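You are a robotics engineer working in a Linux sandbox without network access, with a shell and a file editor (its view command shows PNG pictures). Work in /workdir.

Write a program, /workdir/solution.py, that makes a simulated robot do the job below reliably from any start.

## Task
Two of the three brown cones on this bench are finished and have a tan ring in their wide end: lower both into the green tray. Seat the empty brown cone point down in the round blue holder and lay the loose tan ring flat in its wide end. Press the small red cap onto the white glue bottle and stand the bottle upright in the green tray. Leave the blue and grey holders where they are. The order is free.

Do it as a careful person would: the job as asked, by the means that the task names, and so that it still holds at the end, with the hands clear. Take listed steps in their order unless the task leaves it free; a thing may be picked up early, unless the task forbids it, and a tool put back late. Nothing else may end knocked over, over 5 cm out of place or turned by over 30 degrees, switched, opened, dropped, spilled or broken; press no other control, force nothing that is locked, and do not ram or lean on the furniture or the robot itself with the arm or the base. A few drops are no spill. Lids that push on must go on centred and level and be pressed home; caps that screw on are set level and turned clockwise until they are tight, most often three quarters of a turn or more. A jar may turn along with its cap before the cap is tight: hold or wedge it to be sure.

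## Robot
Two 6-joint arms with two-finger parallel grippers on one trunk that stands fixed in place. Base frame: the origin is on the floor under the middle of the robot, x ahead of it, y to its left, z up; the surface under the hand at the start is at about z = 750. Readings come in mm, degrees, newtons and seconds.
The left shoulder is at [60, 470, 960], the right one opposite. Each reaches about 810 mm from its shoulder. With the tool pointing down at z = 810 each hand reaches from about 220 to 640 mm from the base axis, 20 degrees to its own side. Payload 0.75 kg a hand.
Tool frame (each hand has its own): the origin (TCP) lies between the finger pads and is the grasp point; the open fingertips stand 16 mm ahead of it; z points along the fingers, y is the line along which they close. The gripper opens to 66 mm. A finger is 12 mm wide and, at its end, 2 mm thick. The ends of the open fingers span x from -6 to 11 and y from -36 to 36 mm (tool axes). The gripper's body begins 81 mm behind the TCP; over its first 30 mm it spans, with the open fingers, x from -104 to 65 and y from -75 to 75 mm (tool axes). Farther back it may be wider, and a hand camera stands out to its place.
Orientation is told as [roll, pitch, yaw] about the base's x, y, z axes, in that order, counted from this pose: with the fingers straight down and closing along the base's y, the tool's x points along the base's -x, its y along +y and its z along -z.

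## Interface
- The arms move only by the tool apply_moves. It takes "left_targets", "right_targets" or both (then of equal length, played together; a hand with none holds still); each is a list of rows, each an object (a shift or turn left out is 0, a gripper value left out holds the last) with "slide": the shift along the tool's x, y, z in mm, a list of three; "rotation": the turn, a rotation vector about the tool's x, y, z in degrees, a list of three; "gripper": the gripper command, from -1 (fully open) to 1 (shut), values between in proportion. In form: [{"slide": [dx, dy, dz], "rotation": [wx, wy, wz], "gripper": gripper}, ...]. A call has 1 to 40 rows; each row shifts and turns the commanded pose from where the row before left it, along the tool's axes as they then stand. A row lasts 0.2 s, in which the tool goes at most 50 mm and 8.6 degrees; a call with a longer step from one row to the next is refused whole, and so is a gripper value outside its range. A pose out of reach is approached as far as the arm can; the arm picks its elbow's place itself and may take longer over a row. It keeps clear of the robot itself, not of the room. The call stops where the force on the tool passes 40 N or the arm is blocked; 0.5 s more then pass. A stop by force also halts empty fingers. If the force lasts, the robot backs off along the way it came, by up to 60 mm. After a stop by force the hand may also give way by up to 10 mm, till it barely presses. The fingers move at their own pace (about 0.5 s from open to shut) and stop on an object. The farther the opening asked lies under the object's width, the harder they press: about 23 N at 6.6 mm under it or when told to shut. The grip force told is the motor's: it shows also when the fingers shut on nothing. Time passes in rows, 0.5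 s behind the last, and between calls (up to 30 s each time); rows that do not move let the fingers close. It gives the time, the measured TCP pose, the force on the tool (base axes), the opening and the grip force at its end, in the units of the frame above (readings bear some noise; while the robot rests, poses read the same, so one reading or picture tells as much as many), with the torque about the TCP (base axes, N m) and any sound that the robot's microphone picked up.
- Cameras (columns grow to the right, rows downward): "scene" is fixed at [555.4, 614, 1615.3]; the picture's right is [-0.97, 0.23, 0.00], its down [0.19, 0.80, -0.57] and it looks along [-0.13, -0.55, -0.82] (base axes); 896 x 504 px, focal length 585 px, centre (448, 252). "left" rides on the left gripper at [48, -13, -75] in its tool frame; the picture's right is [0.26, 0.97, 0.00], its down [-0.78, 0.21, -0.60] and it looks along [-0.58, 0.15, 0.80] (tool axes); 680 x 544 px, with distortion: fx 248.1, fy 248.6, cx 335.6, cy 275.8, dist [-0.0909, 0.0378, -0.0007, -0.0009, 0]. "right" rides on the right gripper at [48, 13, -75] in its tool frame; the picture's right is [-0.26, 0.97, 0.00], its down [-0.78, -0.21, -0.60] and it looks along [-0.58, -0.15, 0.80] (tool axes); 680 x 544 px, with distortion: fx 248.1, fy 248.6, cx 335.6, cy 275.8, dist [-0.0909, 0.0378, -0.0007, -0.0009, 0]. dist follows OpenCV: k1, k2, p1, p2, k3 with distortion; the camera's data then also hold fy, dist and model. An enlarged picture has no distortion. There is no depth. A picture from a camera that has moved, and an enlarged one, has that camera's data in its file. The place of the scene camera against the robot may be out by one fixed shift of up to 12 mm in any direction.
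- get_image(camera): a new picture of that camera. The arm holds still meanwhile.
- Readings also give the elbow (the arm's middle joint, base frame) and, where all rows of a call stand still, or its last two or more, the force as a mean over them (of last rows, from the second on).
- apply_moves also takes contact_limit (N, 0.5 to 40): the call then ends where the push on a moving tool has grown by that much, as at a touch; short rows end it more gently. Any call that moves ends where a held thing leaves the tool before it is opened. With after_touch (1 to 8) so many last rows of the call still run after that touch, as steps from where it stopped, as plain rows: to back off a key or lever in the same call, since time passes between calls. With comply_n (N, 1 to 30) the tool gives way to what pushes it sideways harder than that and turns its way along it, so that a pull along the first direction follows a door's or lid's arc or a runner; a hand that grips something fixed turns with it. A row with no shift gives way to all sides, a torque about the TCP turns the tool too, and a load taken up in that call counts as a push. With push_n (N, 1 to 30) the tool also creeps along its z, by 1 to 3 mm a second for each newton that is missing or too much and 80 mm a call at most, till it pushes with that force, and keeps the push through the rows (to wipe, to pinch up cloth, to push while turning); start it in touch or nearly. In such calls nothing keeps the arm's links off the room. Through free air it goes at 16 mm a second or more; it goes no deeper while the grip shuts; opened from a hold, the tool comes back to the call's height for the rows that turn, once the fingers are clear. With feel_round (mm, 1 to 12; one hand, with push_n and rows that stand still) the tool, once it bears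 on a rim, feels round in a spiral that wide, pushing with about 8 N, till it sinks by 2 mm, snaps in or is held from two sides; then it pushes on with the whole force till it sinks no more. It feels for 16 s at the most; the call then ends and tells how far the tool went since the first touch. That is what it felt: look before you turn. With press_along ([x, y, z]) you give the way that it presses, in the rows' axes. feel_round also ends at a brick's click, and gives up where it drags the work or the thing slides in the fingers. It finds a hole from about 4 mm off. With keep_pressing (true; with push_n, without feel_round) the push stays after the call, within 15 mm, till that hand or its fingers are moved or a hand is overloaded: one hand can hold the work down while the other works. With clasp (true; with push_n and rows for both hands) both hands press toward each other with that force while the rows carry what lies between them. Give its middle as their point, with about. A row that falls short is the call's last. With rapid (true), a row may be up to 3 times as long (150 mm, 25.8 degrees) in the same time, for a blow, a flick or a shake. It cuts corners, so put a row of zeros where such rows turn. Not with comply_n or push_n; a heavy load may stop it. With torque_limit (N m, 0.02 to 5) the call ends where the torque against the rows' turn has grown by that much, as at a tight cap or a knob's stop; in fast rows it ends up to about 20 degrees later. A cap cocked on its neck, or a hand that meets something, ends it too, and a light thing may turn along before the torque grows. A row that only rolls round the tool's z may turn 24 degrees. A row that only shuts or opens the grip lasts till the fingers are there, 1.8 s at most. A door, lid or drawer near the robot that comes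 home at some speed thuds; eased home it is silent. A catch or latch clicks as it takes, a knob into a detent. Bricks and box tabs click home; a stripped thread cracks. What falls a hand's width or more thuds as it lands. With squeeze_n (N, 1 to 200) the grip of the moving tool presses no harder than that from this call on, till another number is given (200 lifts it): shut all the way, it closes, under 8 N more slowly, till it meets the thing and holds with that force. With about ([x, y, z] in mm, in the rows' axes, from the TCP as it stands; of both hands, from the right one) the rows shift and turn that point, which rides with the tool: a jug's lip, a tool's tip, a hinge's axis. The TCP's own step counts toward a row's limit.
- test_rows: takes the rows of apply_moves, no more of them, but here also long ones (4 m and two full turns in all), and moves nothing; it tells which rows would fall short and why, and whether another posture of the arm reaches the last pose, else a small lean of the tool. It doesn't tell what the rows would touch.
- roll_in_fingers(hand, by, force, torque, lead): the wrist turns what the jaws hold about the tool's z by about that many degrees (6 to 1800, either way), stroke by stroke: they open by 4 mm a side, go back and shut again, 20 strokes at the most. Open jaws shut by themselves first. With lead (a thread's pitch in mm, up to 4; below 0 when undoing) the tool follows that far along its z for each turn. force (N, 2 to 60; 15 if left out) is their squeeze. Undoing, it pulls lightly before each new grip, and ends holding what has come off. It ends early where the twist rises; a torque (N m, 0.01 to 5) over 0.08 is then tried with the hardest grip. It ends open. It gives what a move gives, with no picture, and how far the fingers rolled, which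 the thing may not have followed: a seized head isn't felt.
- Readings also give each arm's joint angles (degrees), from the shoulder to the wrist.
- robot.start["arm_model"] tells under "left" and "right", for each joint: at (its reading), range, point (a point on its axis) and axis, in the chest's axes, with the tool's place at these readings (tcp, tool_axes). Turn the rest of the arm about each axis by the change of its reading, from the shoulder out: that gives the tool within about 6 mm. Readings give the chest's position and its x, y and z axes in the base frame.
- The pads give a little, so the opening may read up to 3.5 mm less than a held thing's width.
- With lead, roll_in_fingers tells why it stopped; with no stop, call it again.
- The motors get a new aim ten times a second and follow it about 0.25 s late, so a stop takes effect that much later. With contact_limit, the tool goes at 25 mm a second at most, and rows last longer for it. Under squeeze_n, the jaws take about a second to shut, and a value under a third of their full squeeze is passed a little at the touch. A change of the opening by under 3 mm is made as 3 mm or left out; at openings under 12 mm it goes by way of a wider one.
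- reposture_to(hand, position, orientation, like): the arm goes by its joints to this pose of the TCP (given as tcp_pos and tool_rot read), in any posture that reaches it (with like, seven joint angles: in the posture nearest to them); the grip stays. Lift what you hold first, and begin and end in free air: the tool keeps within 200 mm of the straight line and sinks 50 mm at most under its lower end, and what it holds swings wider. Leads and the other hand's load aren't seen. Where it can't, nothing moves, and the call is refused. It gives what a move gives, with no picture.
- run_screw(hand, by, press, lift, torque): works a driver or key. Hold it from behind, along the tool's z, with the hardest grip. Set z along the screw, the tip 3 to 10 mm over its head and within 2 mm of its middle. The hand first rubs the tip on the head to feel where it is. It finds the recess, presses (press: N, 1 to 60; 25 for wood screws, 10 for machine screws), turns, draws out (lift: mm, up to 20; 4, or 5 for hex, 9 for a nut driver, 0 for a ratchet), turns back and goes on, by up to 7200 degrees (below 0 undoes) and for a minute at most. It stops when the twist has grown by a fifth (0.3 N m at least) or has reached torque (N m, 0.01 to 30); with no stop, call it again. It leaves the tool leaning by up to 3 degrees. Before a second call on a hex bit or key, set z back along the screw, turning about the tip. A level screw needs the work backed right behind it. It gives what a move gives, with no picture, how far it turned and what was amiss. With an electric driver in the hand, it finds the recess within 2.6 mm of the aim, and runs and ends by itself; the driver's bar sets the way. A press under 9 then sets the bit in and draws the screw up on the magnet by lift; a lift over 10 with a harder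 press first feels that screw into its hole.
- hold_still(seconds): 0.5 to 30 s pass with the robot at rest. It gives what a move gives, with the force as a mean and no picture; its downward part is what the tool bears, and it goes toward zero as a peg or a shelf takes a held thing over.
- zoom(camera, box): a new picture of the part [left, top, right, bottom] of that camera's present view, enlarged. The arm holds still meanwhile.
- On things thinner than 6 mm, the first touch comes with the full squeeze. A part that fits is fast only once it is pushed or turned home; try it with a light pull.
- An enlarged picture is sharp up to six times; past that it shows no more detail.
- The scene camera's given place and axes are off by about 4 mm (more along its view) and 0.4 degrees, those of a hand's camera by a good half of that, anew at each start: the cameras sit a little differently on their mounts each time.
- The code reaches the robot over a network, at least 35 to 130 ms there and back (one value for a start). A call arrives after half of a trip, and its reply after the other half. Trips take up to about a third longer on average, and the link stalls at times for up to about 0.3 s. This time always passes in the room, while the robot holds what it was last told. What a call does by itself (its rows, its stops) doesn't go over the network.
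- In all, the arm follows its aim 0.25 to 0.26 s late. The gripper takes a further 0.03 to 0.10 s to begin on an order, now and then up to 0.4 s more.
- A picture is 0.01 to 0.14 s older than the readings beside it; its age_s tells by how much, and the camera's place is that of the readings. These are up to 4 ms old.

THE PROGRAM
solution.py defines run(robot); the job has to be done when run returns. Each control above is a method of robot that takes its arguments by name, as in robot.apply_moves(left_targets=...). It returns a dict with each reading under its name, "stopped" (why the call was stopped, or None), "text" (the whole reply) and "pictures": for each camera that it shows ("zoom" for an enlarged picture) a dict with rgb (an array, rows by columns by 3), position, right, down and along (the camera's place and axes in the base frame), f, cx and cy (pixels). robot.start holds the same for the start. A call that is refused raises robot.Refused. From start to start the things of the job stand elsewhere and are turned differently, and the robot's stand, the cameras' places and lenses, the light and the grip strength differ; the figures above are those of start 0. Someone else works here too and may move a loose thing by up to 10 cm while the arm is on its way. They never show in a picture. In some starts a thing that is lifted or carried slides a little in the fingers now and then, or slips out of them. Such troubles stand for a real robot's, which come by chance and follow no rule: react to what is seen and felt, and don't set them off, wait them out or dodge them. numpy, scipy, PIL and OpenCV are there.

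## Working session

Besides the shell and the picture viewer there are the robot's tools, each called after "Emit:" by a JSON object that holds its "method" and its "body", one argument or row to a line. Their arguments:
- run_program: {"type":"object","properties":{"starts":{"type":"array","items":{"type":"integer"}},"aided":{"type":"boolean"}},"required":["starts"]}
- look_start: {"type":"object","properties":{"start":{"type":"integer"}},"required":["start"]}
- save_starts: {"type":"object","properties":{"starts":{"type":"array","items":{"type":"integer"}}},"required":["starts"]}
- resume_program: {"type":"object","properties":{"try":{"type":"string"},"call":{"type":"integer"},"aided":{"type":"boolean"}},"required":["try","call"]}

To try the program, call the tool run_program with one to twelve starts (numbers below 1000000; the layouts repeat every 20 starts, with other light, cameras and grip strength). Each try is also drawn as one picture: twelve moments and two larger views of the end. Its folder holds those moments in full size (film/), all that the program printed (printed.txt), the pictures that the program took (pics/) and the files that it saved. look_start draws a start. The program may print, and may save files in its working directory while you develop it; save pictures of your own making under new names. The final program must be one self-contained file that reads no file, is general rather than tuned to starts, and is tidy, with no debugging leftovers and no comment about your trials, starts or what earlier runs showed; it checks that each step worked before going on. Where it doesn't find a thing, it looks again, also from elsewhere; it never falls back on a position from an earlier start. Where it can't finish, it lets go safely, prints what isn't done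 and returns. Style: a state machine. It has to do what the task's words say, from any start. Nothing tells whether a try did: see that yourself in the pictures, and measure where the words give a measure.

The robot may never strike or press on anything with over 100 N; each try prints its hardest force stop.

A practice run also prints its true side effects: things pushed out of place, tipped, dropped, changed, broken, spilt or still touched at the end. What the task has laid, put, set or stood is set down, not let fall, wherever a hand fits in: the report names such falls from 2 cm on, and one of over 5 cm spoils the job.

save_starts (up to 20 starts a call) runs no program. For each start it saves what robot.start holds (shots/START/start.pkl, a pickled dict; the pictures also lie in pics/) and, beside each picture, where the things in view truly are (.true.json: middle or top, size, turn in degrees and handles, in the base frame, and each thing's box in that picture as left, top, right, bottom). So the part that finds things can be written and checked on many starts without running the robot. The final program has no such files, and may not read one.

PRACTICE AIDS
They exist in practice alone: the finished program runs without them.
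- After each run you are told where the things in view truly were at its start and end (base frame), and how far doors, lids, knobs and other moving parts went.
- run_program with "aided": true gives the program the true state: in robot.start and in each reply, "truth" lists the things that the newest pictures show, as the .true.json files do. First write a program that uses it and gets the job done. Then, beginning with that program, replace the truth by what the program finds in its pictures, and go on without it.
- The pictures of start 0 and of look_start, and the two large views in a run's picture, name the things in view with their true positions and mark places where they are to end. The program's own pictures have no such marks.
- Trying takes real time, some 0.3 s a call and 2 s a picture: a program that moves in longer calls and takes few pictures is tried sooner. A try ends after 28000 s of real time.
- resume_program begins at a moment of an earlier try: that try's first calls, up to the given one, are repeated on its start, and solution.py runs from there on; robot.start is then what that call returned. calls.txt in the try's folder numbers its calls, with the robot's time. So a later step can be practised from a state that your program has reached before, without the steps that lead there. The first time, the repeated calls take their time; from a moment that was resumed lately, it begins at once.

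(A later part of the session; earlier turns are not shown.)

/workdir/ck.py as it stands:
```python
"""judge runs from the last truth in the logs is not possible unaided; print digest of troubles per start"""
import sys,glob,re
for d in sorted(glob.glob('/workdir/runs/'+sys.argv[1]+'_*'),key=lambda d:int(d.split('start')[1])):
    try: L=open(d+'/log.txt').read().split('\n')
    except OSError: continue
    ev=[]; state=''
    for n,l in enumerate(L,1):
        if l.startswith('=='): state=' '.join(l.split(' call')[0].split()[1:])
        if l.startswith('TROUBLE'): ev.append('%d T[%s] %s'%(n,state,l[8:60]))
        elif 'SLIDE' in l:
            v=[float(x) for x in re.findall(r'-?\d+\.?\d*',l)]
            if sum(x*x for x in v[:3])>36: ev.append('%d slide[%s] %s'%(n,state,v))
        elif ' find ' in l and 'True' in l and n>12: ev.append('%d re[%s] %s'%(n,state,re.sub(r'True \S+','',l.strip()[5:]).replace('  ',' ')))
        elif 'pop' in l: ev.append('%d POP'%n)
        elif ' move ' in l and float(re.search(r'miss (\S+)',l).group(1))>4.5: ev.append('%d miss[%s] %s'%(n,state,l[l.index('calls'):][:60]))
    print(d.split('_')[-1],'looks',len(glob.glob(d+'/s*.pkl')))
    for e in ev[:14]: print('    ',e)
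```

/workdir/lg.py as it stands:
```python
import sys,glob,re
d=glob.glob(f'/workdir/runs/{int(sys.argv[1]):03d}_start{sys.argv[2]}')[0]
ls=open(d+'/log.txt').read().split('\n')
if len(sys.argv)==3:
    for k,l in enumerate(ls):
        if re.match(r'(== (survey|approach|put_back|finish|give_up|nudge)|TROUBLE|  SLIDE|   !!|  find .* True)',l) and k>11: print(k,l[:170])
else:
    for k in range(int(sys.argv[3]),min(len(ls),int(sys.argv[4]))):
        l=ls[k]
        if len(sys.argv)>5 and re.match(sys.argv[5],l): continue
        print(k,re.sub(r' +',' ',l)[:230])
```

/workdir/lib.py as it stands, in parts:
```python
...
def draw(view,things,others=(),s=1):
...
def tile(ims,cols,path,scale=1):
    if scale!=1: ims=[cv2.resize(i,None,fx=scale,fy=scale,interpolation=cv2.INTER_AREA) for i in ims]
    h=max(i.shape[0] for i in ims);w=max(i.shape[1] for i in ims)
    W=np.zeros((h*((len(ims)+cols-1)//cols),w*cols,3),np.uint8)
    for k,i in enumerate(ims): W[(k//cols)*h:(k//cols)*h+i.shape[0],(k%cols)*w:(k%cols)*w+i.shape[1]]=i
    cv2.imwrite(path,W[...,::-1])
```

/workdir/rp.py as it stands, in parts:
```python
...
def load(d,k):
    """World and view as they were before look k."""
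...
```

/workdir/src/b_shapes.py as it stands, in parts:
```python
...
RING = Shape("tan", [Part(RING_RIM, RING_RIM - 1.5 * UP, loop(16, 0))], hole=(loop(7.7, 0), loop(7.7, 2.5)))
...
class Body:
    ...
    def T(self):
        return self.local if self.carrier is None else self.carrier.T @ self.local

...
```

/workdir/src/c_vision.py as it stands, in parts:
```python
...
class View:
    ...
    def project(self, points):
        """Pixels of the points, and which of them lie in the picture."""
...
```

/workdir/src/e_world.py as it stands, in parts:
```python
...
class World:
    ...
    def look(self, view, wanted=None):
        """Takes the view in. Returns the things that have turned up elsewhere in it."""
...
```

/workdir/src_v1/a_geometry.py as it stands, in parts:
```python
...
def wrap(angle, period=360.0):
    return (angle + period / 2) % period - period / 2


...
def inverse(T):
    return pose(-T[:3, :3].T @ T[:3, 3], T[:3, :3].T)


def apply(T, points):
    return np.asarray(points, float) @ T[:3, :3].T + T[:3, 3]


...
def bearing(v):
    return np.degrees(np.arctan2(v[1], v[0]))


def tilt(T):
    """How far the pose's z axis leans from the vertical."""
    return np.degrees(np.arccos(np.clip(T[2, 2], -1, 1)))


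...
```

Emit:
{"method": "run_program", "body": {
  "starts": [68,69,70,71,72,73,74,75,76,77,78,79]
}}

```text
start 68: the program ran to its end; ended at 322 s after 187 calls; force stops 0; side effects: none; picture: runs/025_start68/film.png
truly, at the start (base frame, mm): finished cone middle [405.0, 85.0, 804.0], turned -90.0 degrees; green packing tray middle [620.0, -65.0, 775.0], turned -90.0 degrees; finished cone middle [450.0, -255.0, 804.0], turned -90.0 degrees; brown cone middle [620.0, 152.0, 799.0], turned 131.0 degrees; blue cone holder top [405.0, 85.0, 755.0], turned -90.0 degrees; tan ring middle [496.0, 321.0, 758.0], turned 116.0 degrees; glue bottle middle [392.0, -78.0, 804.0], turned -3.0 degrees; green packing tray top [620.0, -65.0, 754.0], turned -90.0 degrees; cone holder middle [405.0, 85.0, 776.0], turned -90.0 degrees; cone holder middle [450.0, -255.0, 776.0], turned -90.0 degrees; glue bottle cap middle [400.0, 20.0, 767.0], turned -90.0 degrees; marker pen middle [700.0, -315.0, 759.0], turned -90.0 degrees
truly, at the end (base frame, mm): finished cone middle [625.0, -11.0, 772.0], turned 47.0 degrees; green packing tray middle [620.0, -65.0, 775.0], turned -90.0 degrees; finished cone middle [572.0, -119.0, 772.0], turned 21.0 degrees; brown cone middle [408.0, 84.0, 804.0], turned 89.0 degrees; blue cone holder top [408.0, 84.0, 755.0], turned -91.0 degrees; tan ring middle [408.0, 84.0, 845.0], turned 89.0 degrees; glue bottle middle [520.0, -24.0, 808.0], turned 15.0 degrees; green packing tray top [620.0, -65.0, 754.0], turned -90.0 degrees; cone holder middle [449.0, -255.0, 776.0], turned -90.0 degrees; cone holder middle [408.0, 84.0, 776.0], turned -91.0 degrees; glue bottle cap middle [520.0, -24.0, 849.0], turned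 -109.0 degrees
The job is done.

start 69: the program ran to its end; ended at 329 s after 183 calls; force stops 0; side effects: none; picture: runs/025_start69/film.png
truly, at the start (base frame, mm): finished cone middle [405.0, 58.0, 804.0], turned -90.0 degrees; green packing tray middle [620.0, -92.0, 775.0], turned -90.0 degrees; finished cone middle [450.0, -282.0, 804.0], turned -90.0 degrees; brown cone middle [634.0, 95.0, 799.0], turned 172.0 degrees; blue cone holder top [405.0, 58.0, 755.0], turned -90.0 degrees; tan ring middle [515.0, 237.0, 758.0], turned 153.0 degrees; glue bottle middle [377.0, -29.0, 804.0], turned 74.0 degrees; green packing tray top [620.0, -92.0, 754.0], turned -90.0 degrees; cone holder middle [405.0, 58.0, 776.0], turned -90.0 degrees; glue bottle cap middle [400.0, -130.0, 767.0], turned -90.0 degrees; cone holder middle [450.0, -282.0, 776.0], turned -90.0 degrees; marker pen middle [700.0, -342.0, 759.0], turned -90.0 degrees
truly, at the end (base frame, mm): finished cone middle [546.0, -95.0, 772.0], turned 117.0 degrees; green packing tray middle [620.0, -92.0, 775.0], turned -90.0 degrees; finished cone middle [596.0, -118.0, 772.0], turned -165.0 degrees; brown cone middle [404.0, 58.0, 804.0], turned 150.0 degrees; blue cone holder top [404.0, 58.0, 755.0], turned -90.0 degrees; tan ring middle [404.0, 57.0, 845.0], turned 150.0 degrees; glue bottle middle [520.0, -33.0, 808.0], turned 37.0 degrees; green packing tray top [620.0, -92.0, 754.0], turned -90.0 degrees; cone holder middle [449.0, -282.0, 776.0], turned -90.0 degrees; cone holder middle [404.0, 58.0, 776.0], turned -90.0 degrees; glue bottle cap middle [520.0, -33.0, 849.0], turned -113.0 degrees
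The job is done.

start 70: the program ran to its end; ended at 311 s after 175 calls; force stops 0; side effects: none; picture: runs/025_start70/film.png
truly, at the start (base frame, mm): finished cone middle [355.0, 164.0, 804.0], turned -90.0 degrees; green packing tray middle [570.0, 14.0, 775.0], turned -90.0 degrees; finished cone middle [400.0, -176.0, 804.0], turned -90.0 degrees; brown cone middle [598.0, 223.0, 799.0], turned 106.0 degrees; blue cone holder top [355.0, 164.0, 755.0], turned -90.0 degrees; tan ring middle [425.0, 358.0, 758.0], turned 122.0 degrees; glue bottle middle [346.0, -66.0, 804.0], turned -72.0 degrees; green packing tray top [570.0, 14.0, 754.0], turned -90.0 degrees; cone holder middle [400.0, -176.0, 776.0], turned -90.0 degrees; glue bottle cap middle [350.0, 70.0, 767.0], turned -90.0 degrees; cone holder middle [355.0, 164.0, 776.0], turned -90.0 degrees; marker pen middle [650.0, -236.0, 759.0], turned -90.0 degrees
truly, at the end (base frame, mm): finished cone middle [543.0, 39.0, 772.0], turned -1.0 degrees; green packing tray middle [570.0, 14.0, 775.0], turned -90.0 degrees; finished cone middle [502.0, -58.0, 772.0], turned -102.0 degrees; brown cone middle [354.0, 163.0, 804.0], turned 30.0 degrees; blue cone holder top [354.0, 163.0, 755.0], turned -90.0 degrees; tan ring middle [354.0, 163.0, 845.0], turned 90.0 degrees; glue bottle middle [611.0, -66.0, 808.0], turned -29.0 degrees; green packing tray top [570.0, 14.0, 754.0], turned -90.0 degrees; cone holder middle [354.0, 163.0, 776.0], turned -90.0 degrees; cone holder middle [399.0, -176.0, 776.0], turned -91.0 degrees
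truly, parts that move: drill quill slides from 0 (shut) to 46 (open) mm: -0 at the start, -0 to -0 on the way, -0 at the end; drill chuck turns from 0 (shut) to 360 (open) degrees: 0 at the start, 0 to 0 on the way, 0 at the end
The job is done.

start 71: the program ran to its end; ended at 312 s after 174 calls; force stops 0; side effects: none; picture: runs/025_start71/film.png
truly, at the start (base frame, mm): finished cone middle [355.0, 147.0, 804.0], turned -90.0 degrees; green packing tray middle [570.0, -3.0, 775.0], turned -90.0 degrees; finished cone middle [400.0, -193.0, 804.0], turned -90.0 degrees; brown cone middle [543.0, 250.0, 799.0], turned -45.0 degrees; blue cone holder top [355.0, 147.0, 755.0], turned -90.0 degrees; tan ring middle [460.0, 373.0, 758.0], turned -15.0 degrees; glue bottle middle [329.0, -59.0, 804.0], turned -147.0 degrees; green packing tray top [570.0, -3.0, 754.0], turned -90.0 degrees; glue bottle cap middle [350.0, 70.0, 767.0], turned -90.0 degrees; cone holder middle [400.0, -193.0, 776.0], turned -90.0 degrees; cone holder middle [355.0, 147.0, 776.0], turned -90.0 degrees
truly, at the end (base frame, mm): finished cone middle [543.0, 21.0, 772.0], turned -1.0 degrees; green packing tray middle [570.0, -3.0, 775.0], turned -90.0 degrees; finished cone middle [500.0, -77.0, 772.0], turned -103.0 degrees; brown cone middle [355.0, 147.0, 804.0], turned -89.0 degrees; blue cone holder top [355.0, 146.0, 755.0], turned -89.0 degrees; tan ring middle [355.0, 146.0, 845.0], turned -29.0 degrees; glue bottle middle [611.0, -87.0, 808.0], turned -179.0 degrees; green packing tray top [570.0, -3.0, 754.0], turned -90.0 degrees; cone holder middle [355.0, 146.0, 776.0], turned -89.0 degrees; cone holder middle [400.0, -193.0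, 776.0], turned -90.0 degrees
truly, parts that move: drill chuck turns from 0 (shut) to 360 (open) degrees: 0 at the start, 0 to 0 on the way, 0 at the end
The job is done.

start 72: the program ran to its end; ended at 339 s after 177 calls; force stops 0; side effects: dish ring doesn't lie flat; picture: runs/025_start72/film.png
truly, at the start (base frame, mm): finished cone middle [355.0, 168.0, 804.0], turned -90.0 degrees; green packing tray middle [570.0, 18.0, 775.0], turned -90.0 degrees; finished cone middle [400.0, -172.0, 804.0], turned -90.0 degrees; brown cone middle [635.0, 237.0, 799.0], turned 94.0 degrees; blue cone holder top [355.0, 168.0, 755.0], turned -90.0 degrees; tan ring middle [349.0, 270.0, 758.0], turned 103.0 degrees; glue bottle middle [341.0, -2.0, 804.0], turned -112.0 degrees; green packing tray top [570.0, 18.0, 754.0], turned -90.0 degrees; cone holder middle [400.0, -172.0, 776.0], turned -90.0 degrees; glue bottle cap middle [350.0, 70.0, 767.0], turned -90.0 degrees; cone holder middle [355.0, 168.0, 776.0], turned -90.0 degrees; marker pen middle [650.0, -232.0, 759.0], turned -90.0 degrees
truly, at the end (base frame, mm): finished cone middle [550.0, 40.0, 772.0], turned 29.0 degrees; green packing tray middle [570.0, 18.0, 775.0], turned -90.0 degrees; finished cone middle [501.0, -55.0, 772.0], turned -102.0 degrees; brown cone middle [354.0, 167.0, 804.0], turned 30.0 degrees; blue cone holder top [354.0, 167.0, 755.0], turned -90.0 degrees; tan ring middle [355.0, 162.0, 849.0], turned -24.0 degrees; glue bottle middle [469.0, 96.0, 808.0], turned -17.0 degrees; green packing tray top [570.0, 18.0, 754.0], turned -90.0 degrees; cone holder middle [354.0, 167.0, 776.0], turned -90.0 degrees; cone holder middle [400.0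, -172.0, 776.0], turned -90.0 degrees; glue bottle cap middle [469.0, 96.0, 849.0], turned 1.0 degrees
truly, parts that move: drill quill slides from 0 (shut) to 46 (open) mm: -0 at the start, -0 to -0 on the way, -0 at the end; drill chuck turns from 0 (shut) to 360 (open) degrees: 0 at the start, 0 to 0 on the way, 0 at the end
The job is done.

start 73: the program ran to its end; ended at 355 s after 181 calls; force stops 0; side effects: none; picture: runs/025_start73/film.png
truly, at the start (base frame, mm): finished cone middle [405.0, -9.0, 804.0], turned -90.0 degrees; green packing tray middle [667.0, -147.0, 775.0], turned -86.0 degrees; finished cone middle [450.0, -349.0, 804.0], turned -90.0 degrees; brown cone middle [525.0, 48.0, 799.0], turned 14.0 degrees; blue cone holder top [405.0, -9.0, 755.0], turned -90.0 degrees; tan ring middle [390.0, 196.0, 758.0], turned 135.0 degrees; glue bottle middle [425.0, -248.0, 804.0], turned 137.0 degrees; green packing tray top [667.0, -147.0, 754.0], turned -86.0 degrees; cone holder middle [405.0, -9.0, 776.0], turned -90.0 degrees; glue bottle cap middle [400.0, -80.0, 767.0], turned -90.0 degrees; cone holder middle [450.0, -349.0, 776.0], turned -90.0 degrees
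truly, at the end (base frame, mm): finished cone middle [662.0, -106.0, 772.0], turned 176.0 degrees; green packing tray middle [667.0, -147.0, 775.0], turned -86.0 degrees; finished cone middle [608.0, -195.0, 772.0], turned 69.0 degrees; brown cone middle [406.0, -9.0, 804.0], turned -30.0 degrees; blue cone holder top [405.0, -9.0, 755.0], turned -90.0 degrees; tan ring middle [405.0, -10.0, 845.0], turned -30.0 degrees; glue bottle middle [563.0, -94.0, 808.0], turned 19.0 degrees; green packing tray top [667.0, -147.0, 754.0], turned -86.0 degrees; cone holder middle [450.0, -349.0, 776.0], turned -90.0 degrees; cone holder middle [405.0, -9.0, 776.0], turned -90.0 degrees; glue bottle cap middle [563.0, -94.0, 849.0], turned 124.0 degrees
The job is done.

start 74: the program ran to its end; ended at 369 s after 203 calls; force stops 0; side effects: none; picture: runs/025_start74/film.png
truly, at the start (base frame, mm): finished cone middle [355.0, 167.0, 804.0], turned -90.0 degrees; green packing tray middle [570.0, 17.0, 775.0], turned -90.0 degrees; finished cone middle [400.0, -173.0, 804.0], turned -90.0 degrees; brown cone middle [541.0, 254.0, 799.0], turned -177.0 degrees; blue cone holder top [355.0, 167.0, 755.0], turned -90.0 degrees; tan ring middle [327.0, 286.0, 758.0], turned -162.0 degrees; glue bottle middle [332.0, 17.0, 804.0], turned 33.0 degrees; green packing tray top [570.0, 17.0, 754.0], turned -90.0 degrees; cone holder middle [400.0, -173.0, 776.0], turned -90.0 degrees; glue bottle cap middle [350.0, 70.0, 767.0], turned -90.0 degrees; cone holder middle [355.0, 167.0, 776.0], turned -90.0 degrees; marker pen middle [650.0, -233.0, 759.0], turned -90.0 degrees
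truly, at the end (base frame, mm): finished cone middle [549.0, 40.0, 772.0], turned 28.0 degrees; green packing tray middle [570.0, 17.0, 775.0], turned -90.0 degrees; finished cone middle [501.0, -56.0, 772.0], turned -100.0 degrees; brown cone middle [355.0, 166.0, 804.0], turned 150.0 degrees; blue cone holder top [355.0, 166.0, 755.0], turned -90.0 degrees; tan ring middle [355.0, 166.0, 845.0], turned 90.0 degrees; glue bottle middle [469.0, 99.0, 808.0], turned 22.0 degrees; green packing tray top [570.0, 17.0, 754.0], turned -90.0 degrees; cone holder middle [355.0, 166.0, 776.0], turned -90.0 degrees; cone holder middle [399.0, -173.0, 776.0], turned -89.0 degrees; glue bottle cap middle [469.0, 99.0, 849.0], turned -110.0 degrees
approach: the second cone has moved
The job is done.

start 75: the program ran to its end; ended at 313 s after 171 calls; force stops 0; side effects: none; picture: runs/025_start75/film.png
truly, at the start (base frame, mm): finished cone middle [405.0, 49.0, 804.0], turned -90.0 degrees; green packing tray middle [620.0, -101.0, 775.0], turned -90.0 degrees; finished cone middle [450.0, -291.0, 804.0], turned -90.0 degrees; brown cone middle [561.0, 96.0, 799.0], turned -24.0 degrees; blue cone holder top [405.0, 49.0, 755.0], turned -90.0 degrees; tan ring middle [523.0, 227.0, 758.0], turned -167.0 degrees; glue bottle middle [393.0, -68.0, 804.0], turned 17.0 degrees; green packing tray top [620.0, -101.0, 754.0], turned -90.0 degrees; cone holder middle [405.0, 49.0, 776.0], turned -90.0 degrees; glue bottle cap middle [400.0, -130.0, 767.0], turned -90.0 degrees; cone holder middle [450.0, -291.0, 776.0], turned -90.0 degrees
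truly, at the end (base frame, mm): finished cone middle [595.0, -64.0, 772.0], turned 45.0 degrees; green packing tray middle [620.0, -101.0, 775.0], turned -90.0 degrees; finished cone middle [599.0, -146.0, 772.0], turned -180.0 degrees; brown cone middle [405.0, 49.0, 804.0], turned -30.0 degrees; blue cone holder top [405.0, 49.0, 755.0], turned -90.0 degrees; tan ring middle [405.0, 49.0, 845.0], turned -150.0 degrees; glue bottle middle [515.0, -180.0, 808.0], turned -16.0 degrees; green packing tray top [620.0, -101.0, 754.0], turned -90.0 degrees; cone holder middle [449.0, -291.0, 776.0], turned -90.0 degrees; glue bottle cap middle [515.0, -180.0, 849.0], turned -139.0 degrees; cone holder middle [405.0, 49.0, 776.0], turned -90.0 degrees
The job is done.

start 76: the program ran to its end; ended at 334 s after 190 calls; force stops 0; side effects: none; picture: runs/025_start76/film.png
truly, at the start (base frame, mm): finished cone middle [405.0, 48.0, 804.0], turned -90.0 degrees; green packing tray middle [620.0, -102.0, 775.0], turned -90.0 degrees; finished cone middle [450.0, -292.0, 804.0], turned -90.0 degrees; brown cone middle [589.0, 148.0, 799.0], turned 6.0 degrees; blue cone holder top [405.0, 48.0, 755.0], turned -90.0 degrees; tan ring middle [461.0, 285.0, 758.0], turned -58.0 degrees; glue bottle middle [406.0, -200.0, 804.0], turned -148.0 degrees; green packing tray top [620.0, -102.0, 754.0], turned -90.0 degrees; cone holder middle [405.0, 48.0, 776.0], turned -90.0 degrees; glue bottle cap middle [400.0, -130.0, 767.0], turned -90.0 degrees; cone holder middle [450.0, -292.0, 776.0], turned -90.0 degrees
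truly, at the end (base frame, mm): finished cone middle [595.0, -67.0, 772.0], turned -77.0 degrees; green packing tray middle [620.0, -102.0, 775.0], turned -90.0 degrees; finished cone middle [600.0, -144.0, 772.0], turned -180.0 degrees; brown cone middle [403.0, 54.0, 804.0], turned -29.0 degrees; blue cone holder top [403.0, 54.0, 755.0], turned -89.0 degrees; tan ring middle [403.0, 54.0, 845.0], turned -30.0 degrees; glue bottle middle [518.0, -165.0, 808.0], turned -143.0 degrees; green packing tray top [620.0, -102.0, 754.0], turned -90.0 degrees; cone holder middle [450.0, -292.0, 776.0], turned -90.0 degrees; glue bottle cap middle [518.0, -165.0, 849.0], turned -5.0 degrees; cone holder middle [403.0, 54.0, 776.0], turned -89.0 degrees
The job is done.

start 77: the program ran to its end; ended at 324 s after 168 calls; force stops 0; side effects: none; picture: runs/025_start77/film.png
truly, at the start (base frame, mm): finished cone middle [355.0, 166.0, 804.0], turned -90.0 degrees; green packing tray middle [570.0, 16.0, 775.0], turned -90.0 degrees; finished cone middle [400.0, -174.0, 804.0], turned -90.0 degrees; brown cone middle [630.0, 207.0, 799.0], turned -106.0 degrees; blue cone holder top [355.0, 166.0, 755.0], turned -90.0 degrees; tan ring middle [518.0, 274.0, 758.0], turned 171.0 degrees; glue bottle middle [362.0, -62.0, 804.0], turned 133.0 degrees; green packing tray top [570.0, 16.0, 754.0], turned -90.0 degrees; cone holder middle [355.0, 166.0, 776.0], turned -90.0 degrees; glue bottle cap middle [350.0, 70.0, 767.0], turned -90.0 degrees; cone holder middle [400.0, -174.0, 776.0], turned -90.0 degrees
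truly, at the end (base frame, mm): finished cone middle [545.0, 37.0, 772.0], turned 14.0 degrees; green packing tray middle [570.0, 16.0, 775.0], turned -90.0 degrees; finished cone middle [506.0, -25.0, 772.0], turned 147.0 degrees; brown cone middle [354.0, 166.0, 804.0], turned -150.0 degrees; blue cone holder top [354.0, 166.0, 755.0], turned -90.0 degrees; tan ring middle [354.0, 166.0, 845.0], turned 150.0 degrees; glue bottle middle [610.0, -65.0, 808.0], turned -148.0 degrees; green packing tray top [570.0, 16.0, 754.0], turned -90.0 degrees; cone holder middle [354.0, 166.0, 776.0], turned -90.0 degrees; cone holder middle [400.0, -174.0, 776.0], turned -90.0 degrees
The job is done.

start 78: the program ran to its end; ended at 333 s after 171 calls; force stops 0; side effects: none; picture: runs/025_start78/film.png
truly, at the start (base frame, mm): finished cone middle [374.0, 50.0, 804.0], turned -90.0 degrees; green packing tray middle [589.0, -100.0, 775.0], turned -90.0 degrees; finished cone middle [419.0, -290.0, 804.0], turned -90.0 degrees; brown cone middle [525.0, 157.0, 799.0], turned -128.0 degrees; blue cone holder top [374.0, 50.0, 755.0], turned -90.0 degrees; tan ring middle [416.0, 296.0, 758.0], turned 102.0 degrees; glue bottle middle [378.0, -125.0, 804.0], turned 121.0 degrees; green packing tray top [589.0, -100.0, 754.0], turned -90.0 degrees; cone holder middle [374.0, 50.0, 776.0], turned -90.0 degrees; glue bottle cap middle [400.0, -180.0, 767.0], turned -90.0 degrees; cone holder middle [419.0, -290.0, 776.0], turned -90.0 degrees
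truly, at the end (base frame, mm): finished cone middle [565.0, -64.0, 772.0], turned 45.0 degrees; green packing tray middle [589.0, -100.0, 775.0], turned -90.0 degrees; finished cone middle [524.0, -169.0, 772.0], turned 71.0 degrees; brown cone middle [374.0, 49.0, 804.0], turned 150.0 degrees; blue cone holder top [374.0, 49.0, 755.0], turned -90.0 degrees; tan ring middle [374.0, 49.0, 845.0], turned 90.0 degrees; glue bottle middle [629.0, -161.0, 808.0], turned 67.0 degrees; green packing tray top [589.0, -100.0, 754.0], turned -90.0 degrees; cone holder middle [420.0, -291.0, 776.0], turned -89.0 degrees; cone holder middle [374.0, 49.0, 776.0], turned -90.0 degrees
The job is done.

start 79: the program ran to its end; ended at 319 s after 174 calls; force stops 0; side effects: none; picture: runs/025_start79/film.png
truly, at the start (base frame, mm): finished cone middle [405.0, 65.0, 804.0], turned -90.0 degrees; green packing tray middle [620.0, -85.0, 775.0], turned -90.0 degrees; finished cone middle [450.0, -275.0, 804.0], turned -90.0 degrees; brown cone middle [674.0, 119.0, 799.0], turned -123.0 degrees; blue cone holder top [405.0, 65.0, 755.0], turned -90.0 degrees; tan ring middle [509.0, 225.0, 758.0], turned -170.0 degrees; glue bottle middle [380.0, -59.0, 804.0], turned -46.0 degrees; green packing tray top [620.0, -85.0, 754.0], turned -90.0 degrees; glue bottle cap middle [400.0, -130.0, 767.0], turned -90.0 degrees; cone holder middle [450.0, -275.0, 776.0], turned -90.0 degrees; cone holder middle [405.0, 65.0, 776.0], turned -90.0 degrees; marker pen middle [700.0, -335.0, 759.0], turned -90.0 degrees
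truly, at the end (base frame, mm): finished cone middle [615.0, -46.0, 772.0], turned 40.0 degrees; green packing tray middle [620.0, -85.0, 775.0], turned -90.0 degrees; finished cone middle [555.0, -128.0, 772.0], turned 66.0 degrees; brown cone middle [405.0, 64.0, 804.0], turned -149.0 degrees; blue cone holder top [405.0, 64.0, 755.0], turned -90.0 degrees; tan ring middle [405.0, 63.0, 845.0], turned -150.0 degrees; glue bottle middle [519.0, -46.0, 808.0], turned -77.0 degrees; green packing tray top [620.0, -85.0, 754.0], turned -90.0 degrees; cone holder middle [450.0, -275.0, 776.0], turned -90.0 degrees; cone holder middle [405.0, 64.0, 776.0], turned -90.0 degrees; glue bottle cap middle [519.0, -46.0, 849.0], turned -126.0 degrees
The job is done.
```

```bash
cd /workdir && grep -n "== approach ring" runs/025_start72/log.txt | head -1; n=$(grep -n "== approach ring" runs/025_start72/log.txt | head -1 | cut -d: -f1); python lg.py 025 72 $n 400 | cut -c1-190; python ck.py 025
```

```text
222:== approach ring call 146 t 277.3 real 494
222  grip 66.0 -> 65.9 0.1
223  look 44 left 0.1s blue 0.4 1.00 | ring 1.0 0.84 | empt 0.0 0.00 
224  errors [ 1. -0.2 0.1 -2.3 1.2 1.3 8.7 4.6 -1.2] in tool [ 2.1 -0.6 69.3] axis [ 17. -0. -98.] doubt 0.8
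225  move [352.8 282.2 796.6] calls 152..153 miss 0.8 [ 0.3 -0.4 0.5 -0.2 -0.2 0. ] F [-3.8 3.4 -1.3]
226  look 45 left 0.1s blue 0.4 1.00 | ring 1.0 0.80 | empt 0.0 0.00 
227  errors [ 1. -0.2 0.1 -2.4 1.1 1.3 8.8 4.7 -1.1] in tool [ 2.2 0.5 40.6] axis [ 18. -0. -98.] doubt 0.6
228  move [353.8 278.2 772.2] calls 155..155 miss 1.4 [ 0.3 -1.3 -0.2 -0.1 -0.3 -0.2] F [-1.1 -0.3 -2. ]
229  look 46 left 0.1s blue 0.3 1.00 | ring 1.0 0.79 | empt 0.0 0.00 
230  errors [ 1. -0.2 0.1 -2.4 1.1 1.3 8.9 4.6 -1.2] in tool [ 1.3 0.3 15. ] axis [ 18. -1. -98.] doubt 0.5
231 == grip ring call 156 t 298.0 real 520
232  grip 0 -> 56.6 31.5
233  move [354.3 276.9 812.1] calls 158..158 miss 2.3 [ 1.2 -0. 1.8 -0. -0.4 0.2] F [ 0.3 -1.2 0.3]
234 == carry ring call 158 t 302.2 real 527
235  look 47 left 0.1s blue 0.5 0.97 | ring 0.9 0.83 | empt 0.0 0.00 
236  errors [ 1. -0.2 0.1 -2.4 1.2 1.3 9. 4.6 -1.2] in tool [ 1.4 -0.2 14.7] axis [ 18. -2. -98.] doubt 8.8
237  way ring left 0.1 [-45. 24. 86. -2. 78. -16.]
238 == lower ring call 161 t 313.9 real 547
239  look 48 left 0.2s tray 0.3 0.87 | ring 0.9 0.85 | cap 1.0 0.91 | bott 0.6 0.89 | firs 0.9 0.92 | seco 0.2 0.99 | empt 0.3 0.99 
240  errors [ 1. -0.2 0.1 -2.2 1.2 1.1 9.1 4.4 -1.2] in tool [ 1.2 -0.2 15. ] axis [ 18. -3. -98.] doubt 1.3
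241  move [364.1 169.4 906.8] calls 163..163 miss 1.6 [ 0.7 -0.5 -1.2 0. 0. 0.4] F [ 0. -1.4 -1.3]
242  move [364.1 169.4 889.8] calls 164..165 miss 0.6 [ 0.6 0. 0.1 -0. -0.1 0.1] F [ 7.1 -6.8 -0.8]
243  look 49 left 0.2s tray 0.3 0.87 | ring 0.9 0.85 | cap 1.0 0.91 | bott 0.6 0.88 | firs 0.8 0.93 | seco 0.3 1.00 | empt 0.4 1.00 
244  errors [ 1. -0.2 0.1 -2.2 1.2 1. 9. 4.3 -1.1] in tool [ 1. -0.3 15. ] axis [ 20. -4. -98.] doubt 1.2
245  move [364.3 169.5 871.8] calls 167..168 miss 0.6 [ 0.2 0.5 -0.1 0.1 -0.2 0.1] F [ 0.5 -0.3 -0.9]
246 == release ring call 168 t 323.6 real 568
247  grip 66.0 -> 66.0 0.0
248 == check ring call 169 t 324.6 real 570
249  move [375.2 166.1 925.6] calls 170..170 miss 1.4 [-0.1 1.1 -0.9 -0.1 0.1 0.1] F [-4.3 3.4 -3.1]
250  look 50 left 0.1s tray 0.5 0.88 | ring 1.0 0.92 | cap 1.0 0.94 | bott 0.7 0.84 | firs 0.9 0.96 | seco 0.6 0.97 | empt 0.8 1.00 
251  errors [ 1. -0.2 0.1 -2.2 1.3 1. 9.1 4.3 -0.9] in tool [-4. -5.4 78.6] axis [ 25. 1. -97.] doubt 1.1
252 == choose ring call 171 t 327.2 real 575
253 == review ring call 171 t 327.2 real 575
254  look 51 left 0.1s tray 0.8 0.93 | grey 0.7 0.75 | ring 0.0 0.00 | cap 1.0 0.99 | bott 0.2 0.84 | firs 1.0 0.99 | seco 1.0 0.88 | empt 0.0 0.00 
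255  errors [ 0.9 -0.2 0.1 -2.3 1.3 1.1 9.3 4.4 -1. ] in tool [192.5 -32.3 41.5] axis [-45. 4. -89.] doubt 1.3
256  look 52 left 0.1s tray 0.8 0.89 | blue 0.7 1.00 | ring 1.0 0.92 | cap 0.9 0.92 | bott 0.6 0.87 | firs 0.8 0.91 | seco 0.7 0.91 | empt 0.5 0.92 
257  errors [ 1. -0.3 0.1 -2.3 1.3 0.9 9.5 4.7 -0.9] in tool [-27.4 -5. 148.6] axis [-32. 8. -94.] doubt 1.0
258 == survey ring call 175 t 335.4 real 588
259  look 53 scene 0.1s tray 1.0 0.95 | blue 0.7 1.00 | grey 0.8 0.93 | ring 1.0 0.93 | cap 0.8 1.00 | bott 0.6 0.79 | firs 1.0 1.00 | seco 1.0 0.74 | empt 0.5 0.95 
260 == choose ring call 177 t 338.8 real 594
261 == finish ring call 177 t 338.8 real 594
262 
start68 looks 50
     42 slide[carry first cone] [-6.2, -0.5, -0.2, 1.2, 3.3, -1.1]
     50 miss[lower first cone] calls 25..25 miss 4.9 [-2.5 -1.9 -3.6 -0.4  0.3  0.2] F [-4.
     58 re[check first cone] first cone 0.81 [617.5 -5.3 771.4]
start69 looks 49
     21 re[survey None] bottle 0.79 [370.3 -23.3 804. ]
start70 looks 50
start71 looks 49
     74 miss[grip second cone] calls 51..51 miss 5.1 [-2.  -1.5 -4.4 -0.4  0.   0.1] F [-4.
start72 looks 53
     22 re[survey None] bottle 0.74 [348.3  2.7 804. ]
     105 re[survey second cone] bottle 0.60 [348.  2.4 804. ]
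start73 looks 57
     35 re[survey None] bottle 0.67 [ 430.8 -242.8 804. ]
start74 looks 55
     20 re[survey None] cap 0.90 [350.3 75.5 766.8]
     72 re[approach second cone] second cone 0.90 [ 398.5 -171.8 801.8]
     75 T[approach second cone] the second cone has moved
start75 looks 49
start76 looks 52
     199 slide[lower empty cone] [-1.5, -0.6, 11.0, -0.6, 0.5, -3.2]
start77 looks 50
     26 re[survey None] bottle 0.59 [368.1 -67.9 804. ]
     87 slide[lower second cone] [-7.2, 0.5, 3.3, -0.2, 1.5, 2.2]
start78 looks 51
start79 looks 51
     95 miss[check second cone] calls 66..66 miss 4.7 [ 3.3 -0.8  3.   0.2 -0.8 -0.1] F [ 0.
```

```bash
cd /workdir && cat > t42.py <<'E'
from rp import *
d='/workdir/runs/025_start72'; ims=[]
for k in (48,49,50,52,53):
    w,v,st=load(d,k); w.look(v); r=w.things['ring']; c=w.things['empty cone']
    L=inverse(c.T)@r.T; print(k,'ring in cone',L[:3,3],'tilt %.1f'%tilt(L),'yaw %.1f'%bearing(L[:3,0]),r.quality,c.position,bearing(c.T[:3,0]))
    s=3 if k<53 else 7
    im=draw(v,[r,c],s=s); u=(v.project(r.middle)[0]*s).astype(int); h=220
    raw=cv2.resize((255*(v.rgb/255.)**0.7).astype(np.uint8),None,fx=s,fy=s,interpolation=cv2.INTER_CUBIC)
    for i in (raw,im): ims.append(cv2.getRectSubPix(i,(2*h,2*h),tuple(map(float,u))))
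tile(ims[0::2]+ims[1::2],5,'pics/m.png',0.7)
E
python t42.py; sed -n 95,150p src/b_shapes.py
```

```text
48 ring in cone [ -0.11   2.77 128.58] tilt 0.5 yaw -58.6 0.8551708747174752 [359.84 170.64 754.9 ] -29.52417525827585
49 ring in cone [  0.7    0.29 112.72] tilt 1.4 yaw -60.0 0.8509068471582463 [359.83 170.64 754.9 ] -29.573166181953475
50 ring in cone [ 2.77 -4.64 84.69] tilt 3.5 yaw 4.9 0.925315225302999 [359.99 170.08 755.03] -29.50815510757962
52 ring in cone [ 2.71 -4.85 85.86] tilt 5.2 yaw 5.0 0.9223440275876456 [359.85 170.82 754.88] -29.499741801008163
53 ring in cone [ 2.72 -4.99 85.84] tilt 6.0 yaw 4.9 0.9300008859380653 [360.02 170.76 754.84] -29.427661779878104
    def __init__(self, colour, parts, hole=(), hollow=None, rim=None, walls=None):
        self.colour, self.parts, self.hole, self.hollow, self.walls = colour, parts, hole, hollow, walls
        self.outlined = [rim] if rim else parts
        self.points = np.vstack([part.points for part in parts])
        self.corners = self.points[::1 + len(self.points) // 30]
        self.height = self.points[:, 2].max()
        self.centre = (self.points.max(0) + self.points.min(0)) / 2
        self.radius = np.linalg.norm(self.points - self.centre, axis=1).max()

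    def cloud(self):
        if self.walls:
            return np.vstack([wall.skin(8, lids=False) for wall in self.walls])
        return np.vstack([part.skin(6) for part in self.parts])

    def hides(self, eye, points, limit):
        """Which lines of sight meet the shape within limit times the way to their point."""
        hidden = np.any([part.entry(eye, points - eye) < limit for part in self.parts], axis=0)
        if self.hollow and hidden.any():
            entry = np.minimum(self.hollow.entry(eye, points - eye), 2)
            from_above = eye[2] + entry * (points[:, 2] - eye[2]) > self.height - 0.1
            hidden &= ~(from_above & (self.hollow.depths(points) < 3))
        return hidden


HOLDER_PARTS = [Part(loop(39.8, 0, 32), loop(39.8, 6, 32)), Part(loop(28.5, 6, 32), loop(27.5, 50, 32))]
RING_RIM = bulged(32.2, 29.4, 15.2, 14.7)
TRAY_FLOOR = np.array([114.0, 139.0, 4.0])

BLUE_HOLDER = Shape("blue", HOLDER_PARTS)
GREY_HOLDER = Shape("grey", HOLDER_PARTS)
HOLDERS = (BLUE_HOLDER, GREY_HOLDER)
CONE = Shape("brown", [Part(loop(2.3, 0, 6), loop(39.9, 97.4, 6))], hollow=Part(loop(15, 40, 6), loop(37, 97.4, 6)))
RING = Shape("tan", [Part(RING_RIM, RING_RIM - 1.5 * UP, loop(16, 0))], hole=(loop(7.7, 0), loop(7.7, 2.5)))
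CAP = Shape("red", [Part(loop(6.15, 0), loop(6.0, 12), loop(4.8, 31.2), loop(3.1, 33.5))])
BOTTLE = Shape("white", [
    Part(rounded(15.3, 9.5, 9, 0), rounded(16.8, 11, 10.5, 3), rounded(16.8, 11, 10.5, 42),
         rounded(15.3, 9.8, 9.5, 52), loop(6.8, 61, 16)),
    Part(loop(7.6, 63, 16), loop(7.6, 72, 16), loop(3.8, 77, 16)),
    Part(loop(3.8, 77, 12), loop(1.2, 108, 12))])
TRAY = Shape("green", [Part(rounded(129.8, 154.8, 20, 49.2), rounded(129.8, 154.8, 20, 44.9)),
                       Part(rounded(113, 142.7, 12, 0), rounded(117, 146.7, 12, 44.9))],
             hollow=Part(rounded(114, 139, 5, 0), rounded(116, 141, 5, 49.2)),
             rim=Part(rounded(129.8, 154.8, 20, 49.2), rounded(129.8, 154.8, 20, 48.7)),
             walls=[Part(rounded(*half, 5, 0), rounded(*half, 5, 50)) for half in (TRAY_FLOOR[:2], (129, 154))])

# The hand, in the tool frame. A finger is given from its pad outward.
BLADE_POINTS = np.vstack([box((-0.7, 9.0), (0, 1.6), (16.3,)),
                          [[-16.5, 4.1, -30], [21.4, 4.1, -30], [17.6, 24, -30], [-8, 24, -30]]])
KNUCKLE_POINTS = np.vstack([[[-15.5, 3, -26], [21.5, 3, -26], [20, 24, -26], [20, 42, -36]],
                            box((31,), (3, 42), (-42,)), box((-26, 35), (3, 42), (-54, -81))])
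BLADES = {side: Shape("black", [Part(BLADE_POINTS * [1, side, 1])]) for side in (1, -1)}
KNUCKLES = {side: Shape("black", [Part(KNUCKLE_POINTS * [1, side, 1])]) for side in (1, -1)}
PALM = Shape("black", [Part(box((-36, 15), (-75, 75), (-66, -125))),
                       Part(box((-106, -36), (-26, 26), (-72, -135)))])
WRIST = Shape("black", [Part(box((15, 68), (-40, 40), (-64, -111))),
```

View /workdir/pics/m.png

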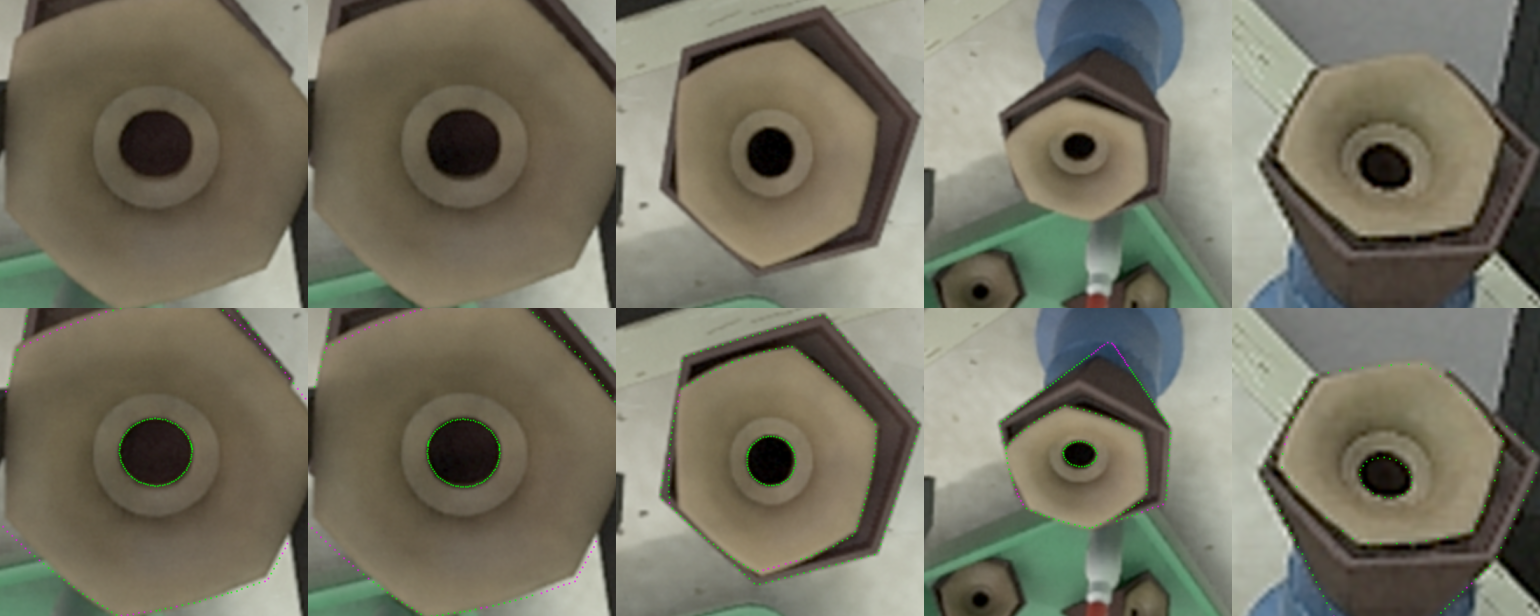

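```bash
cd /workdir && cat > t43.py <<'E'
from rp import *
ds=sorted(d for d in glob.glob('/workdir/runs/0[12]*_start*') if os.path.exists(d+'/s001.pkl') and int(d.split('/')[-1][:3])>=int(sys.argv[1]))
R=[]
for d in ds:
    rows=[]
    for f in sorted(glob.glob(d+'/s[0-9]*.pkl')):
        st=pickle.load(open(f,'rb')); r=st['things'].get('ring')
        if r and r['carrier']==('thing','empty cone'):
            L=r['local']; m=apply(L,RING.centre); rows.append((np.linalg.norm(m[:2]),m[2]-RING.centre[2],tilt(L),wrap(bearing(L[:3,0]),60)))
    if len(rows)>1: R.append((d.split('/')[-1],rows[1],rows[-1]))
print(len(R))
for k in (1,2):
    A=np.array([r[k] for r in R]); print('percentiles 0 50 90 97 100\n',np.percentile(np.abs(A),[0,50,90,97,100],axis=0))
for d,a,b in R:
    if max(a[0],b[0])>1.5 or max(a[2],b[2])>3: print(d,np.round(a,1),np.round(b,1))
E
timeout 550 python t43.py 16; grep -l "lie flat" runs/*/report* 2>/dev/null | head
```

```text
47
percentiles 0 50 90 97 100
 [[ 0.24 80.67  1.62  0.  ]
 [ 0.54 82.94  3.03  0.97]
 [ 1.03 83.82  3.99  2.14]
 [ 1.21 84.5   4.39  2.32]
 [ 4.94 84.69  4.88  4.88]]
percentiles 0 50 90 97 100
 [[ 0.02 82.93  0.79  0.02]
 [ 0.51 83.6   2.28  0.7 ]
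 [ 0.9  84.01  3.24  1.73]
 [ 1.14 84.66  3.76  1.95]
 [ 4.88 85.83  5.21  4.96]]
017_start1066 [ 0.4 83.5  4.5  0.8] [ 0.2 84.   3.9  1.2]
018_start1195 [ 1.  83.7  3.1  0.7] [ 0.9 84.   3.   0.7]
020_start31 [ 0.5 82.3  3.7 -0.7] [ 0.6 83.4  3.1 -0.4]
020_start32 [ 0.3 83.7  3.2  2.1] [ 0.4 83.9  3.1  1.7]
020_start35 [ 1.1 84.1  3.3  1.5] [ 1.1 84.   2.8  1.3]
020_start36 [ 0.8 81.4  4.2 -2.1] [ 0.3 83.3  2.7 -2. ]
020_start37 [ 0.3 81.4  3.1  1. ] [ 0.3 83.1  0.9  0.5]
020_start40 [ 0.3 81.6  4.9 -2.3] [ 0.  83.6  2.4 -1.9]
020_start42 [ 0.4 81.3  4.3 -2.2] [ 0.1 83.5  1.1 -1.8]
022_start19 [ 1.2 83.7  3.2  1.1] [ 1.2 83.7  2.9  0.9]
022_start33 [ 0.5 82.8  3.4 -0.3] [ 0.6 83.3  2.6 -0.2]
022_start55 [ 1.1 83.6  3.   1.2] [ 1.  83.8  3.3  1. ]
024_start56 [ 0.6 82.5  3.9 -1.1] [ 0.6 83.4  3.2 -0.6]
024_start59 [ 0.5 83.1  3.2  1.3] [ 0.5 83.7  2.9  1.1]
024_start60 [ 0.5 82.9  3.9 -1.1] [ 0.6 83.9  2.9 -1. ]
024_start61 [ 0.3 82.   3.7 -2.3] [ 0.2 83.7  0.8 -1.4]
024_start62 [ 0.5 83.   3.9 -1. ] [ 0.5 83.9  3.2 -0.7]
024_start65 [ 0.5 82.6  3.7 -0.4] [ 0.5 83.4  3.2 -0.4]
024_start67 [ 0.5 83.1  3.9 -1. ] [ 0.5 83.8  3.4 -0.7]
025_start71 [ 0.6 82.4  3.1 -1.2] [ 0.7 83.3  2.7 -1. ]
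025_start72 [ 4.9 84.7  3.5  4.9] [ 4.9 85.8  5.2  5. ]
025_start73 [ 0.6 82.8  3.1 -0.8] [ 0.5 83.2  2.2 -1. ]
025_start76 [ 0.6 82.9  4.1 -0.8] [ 0.5 83.6  3.5 -0.4]
025_start79 [ 0.7 82.8  3.2  2.3] [ 0.7 83.5  2.8  1.7]
```

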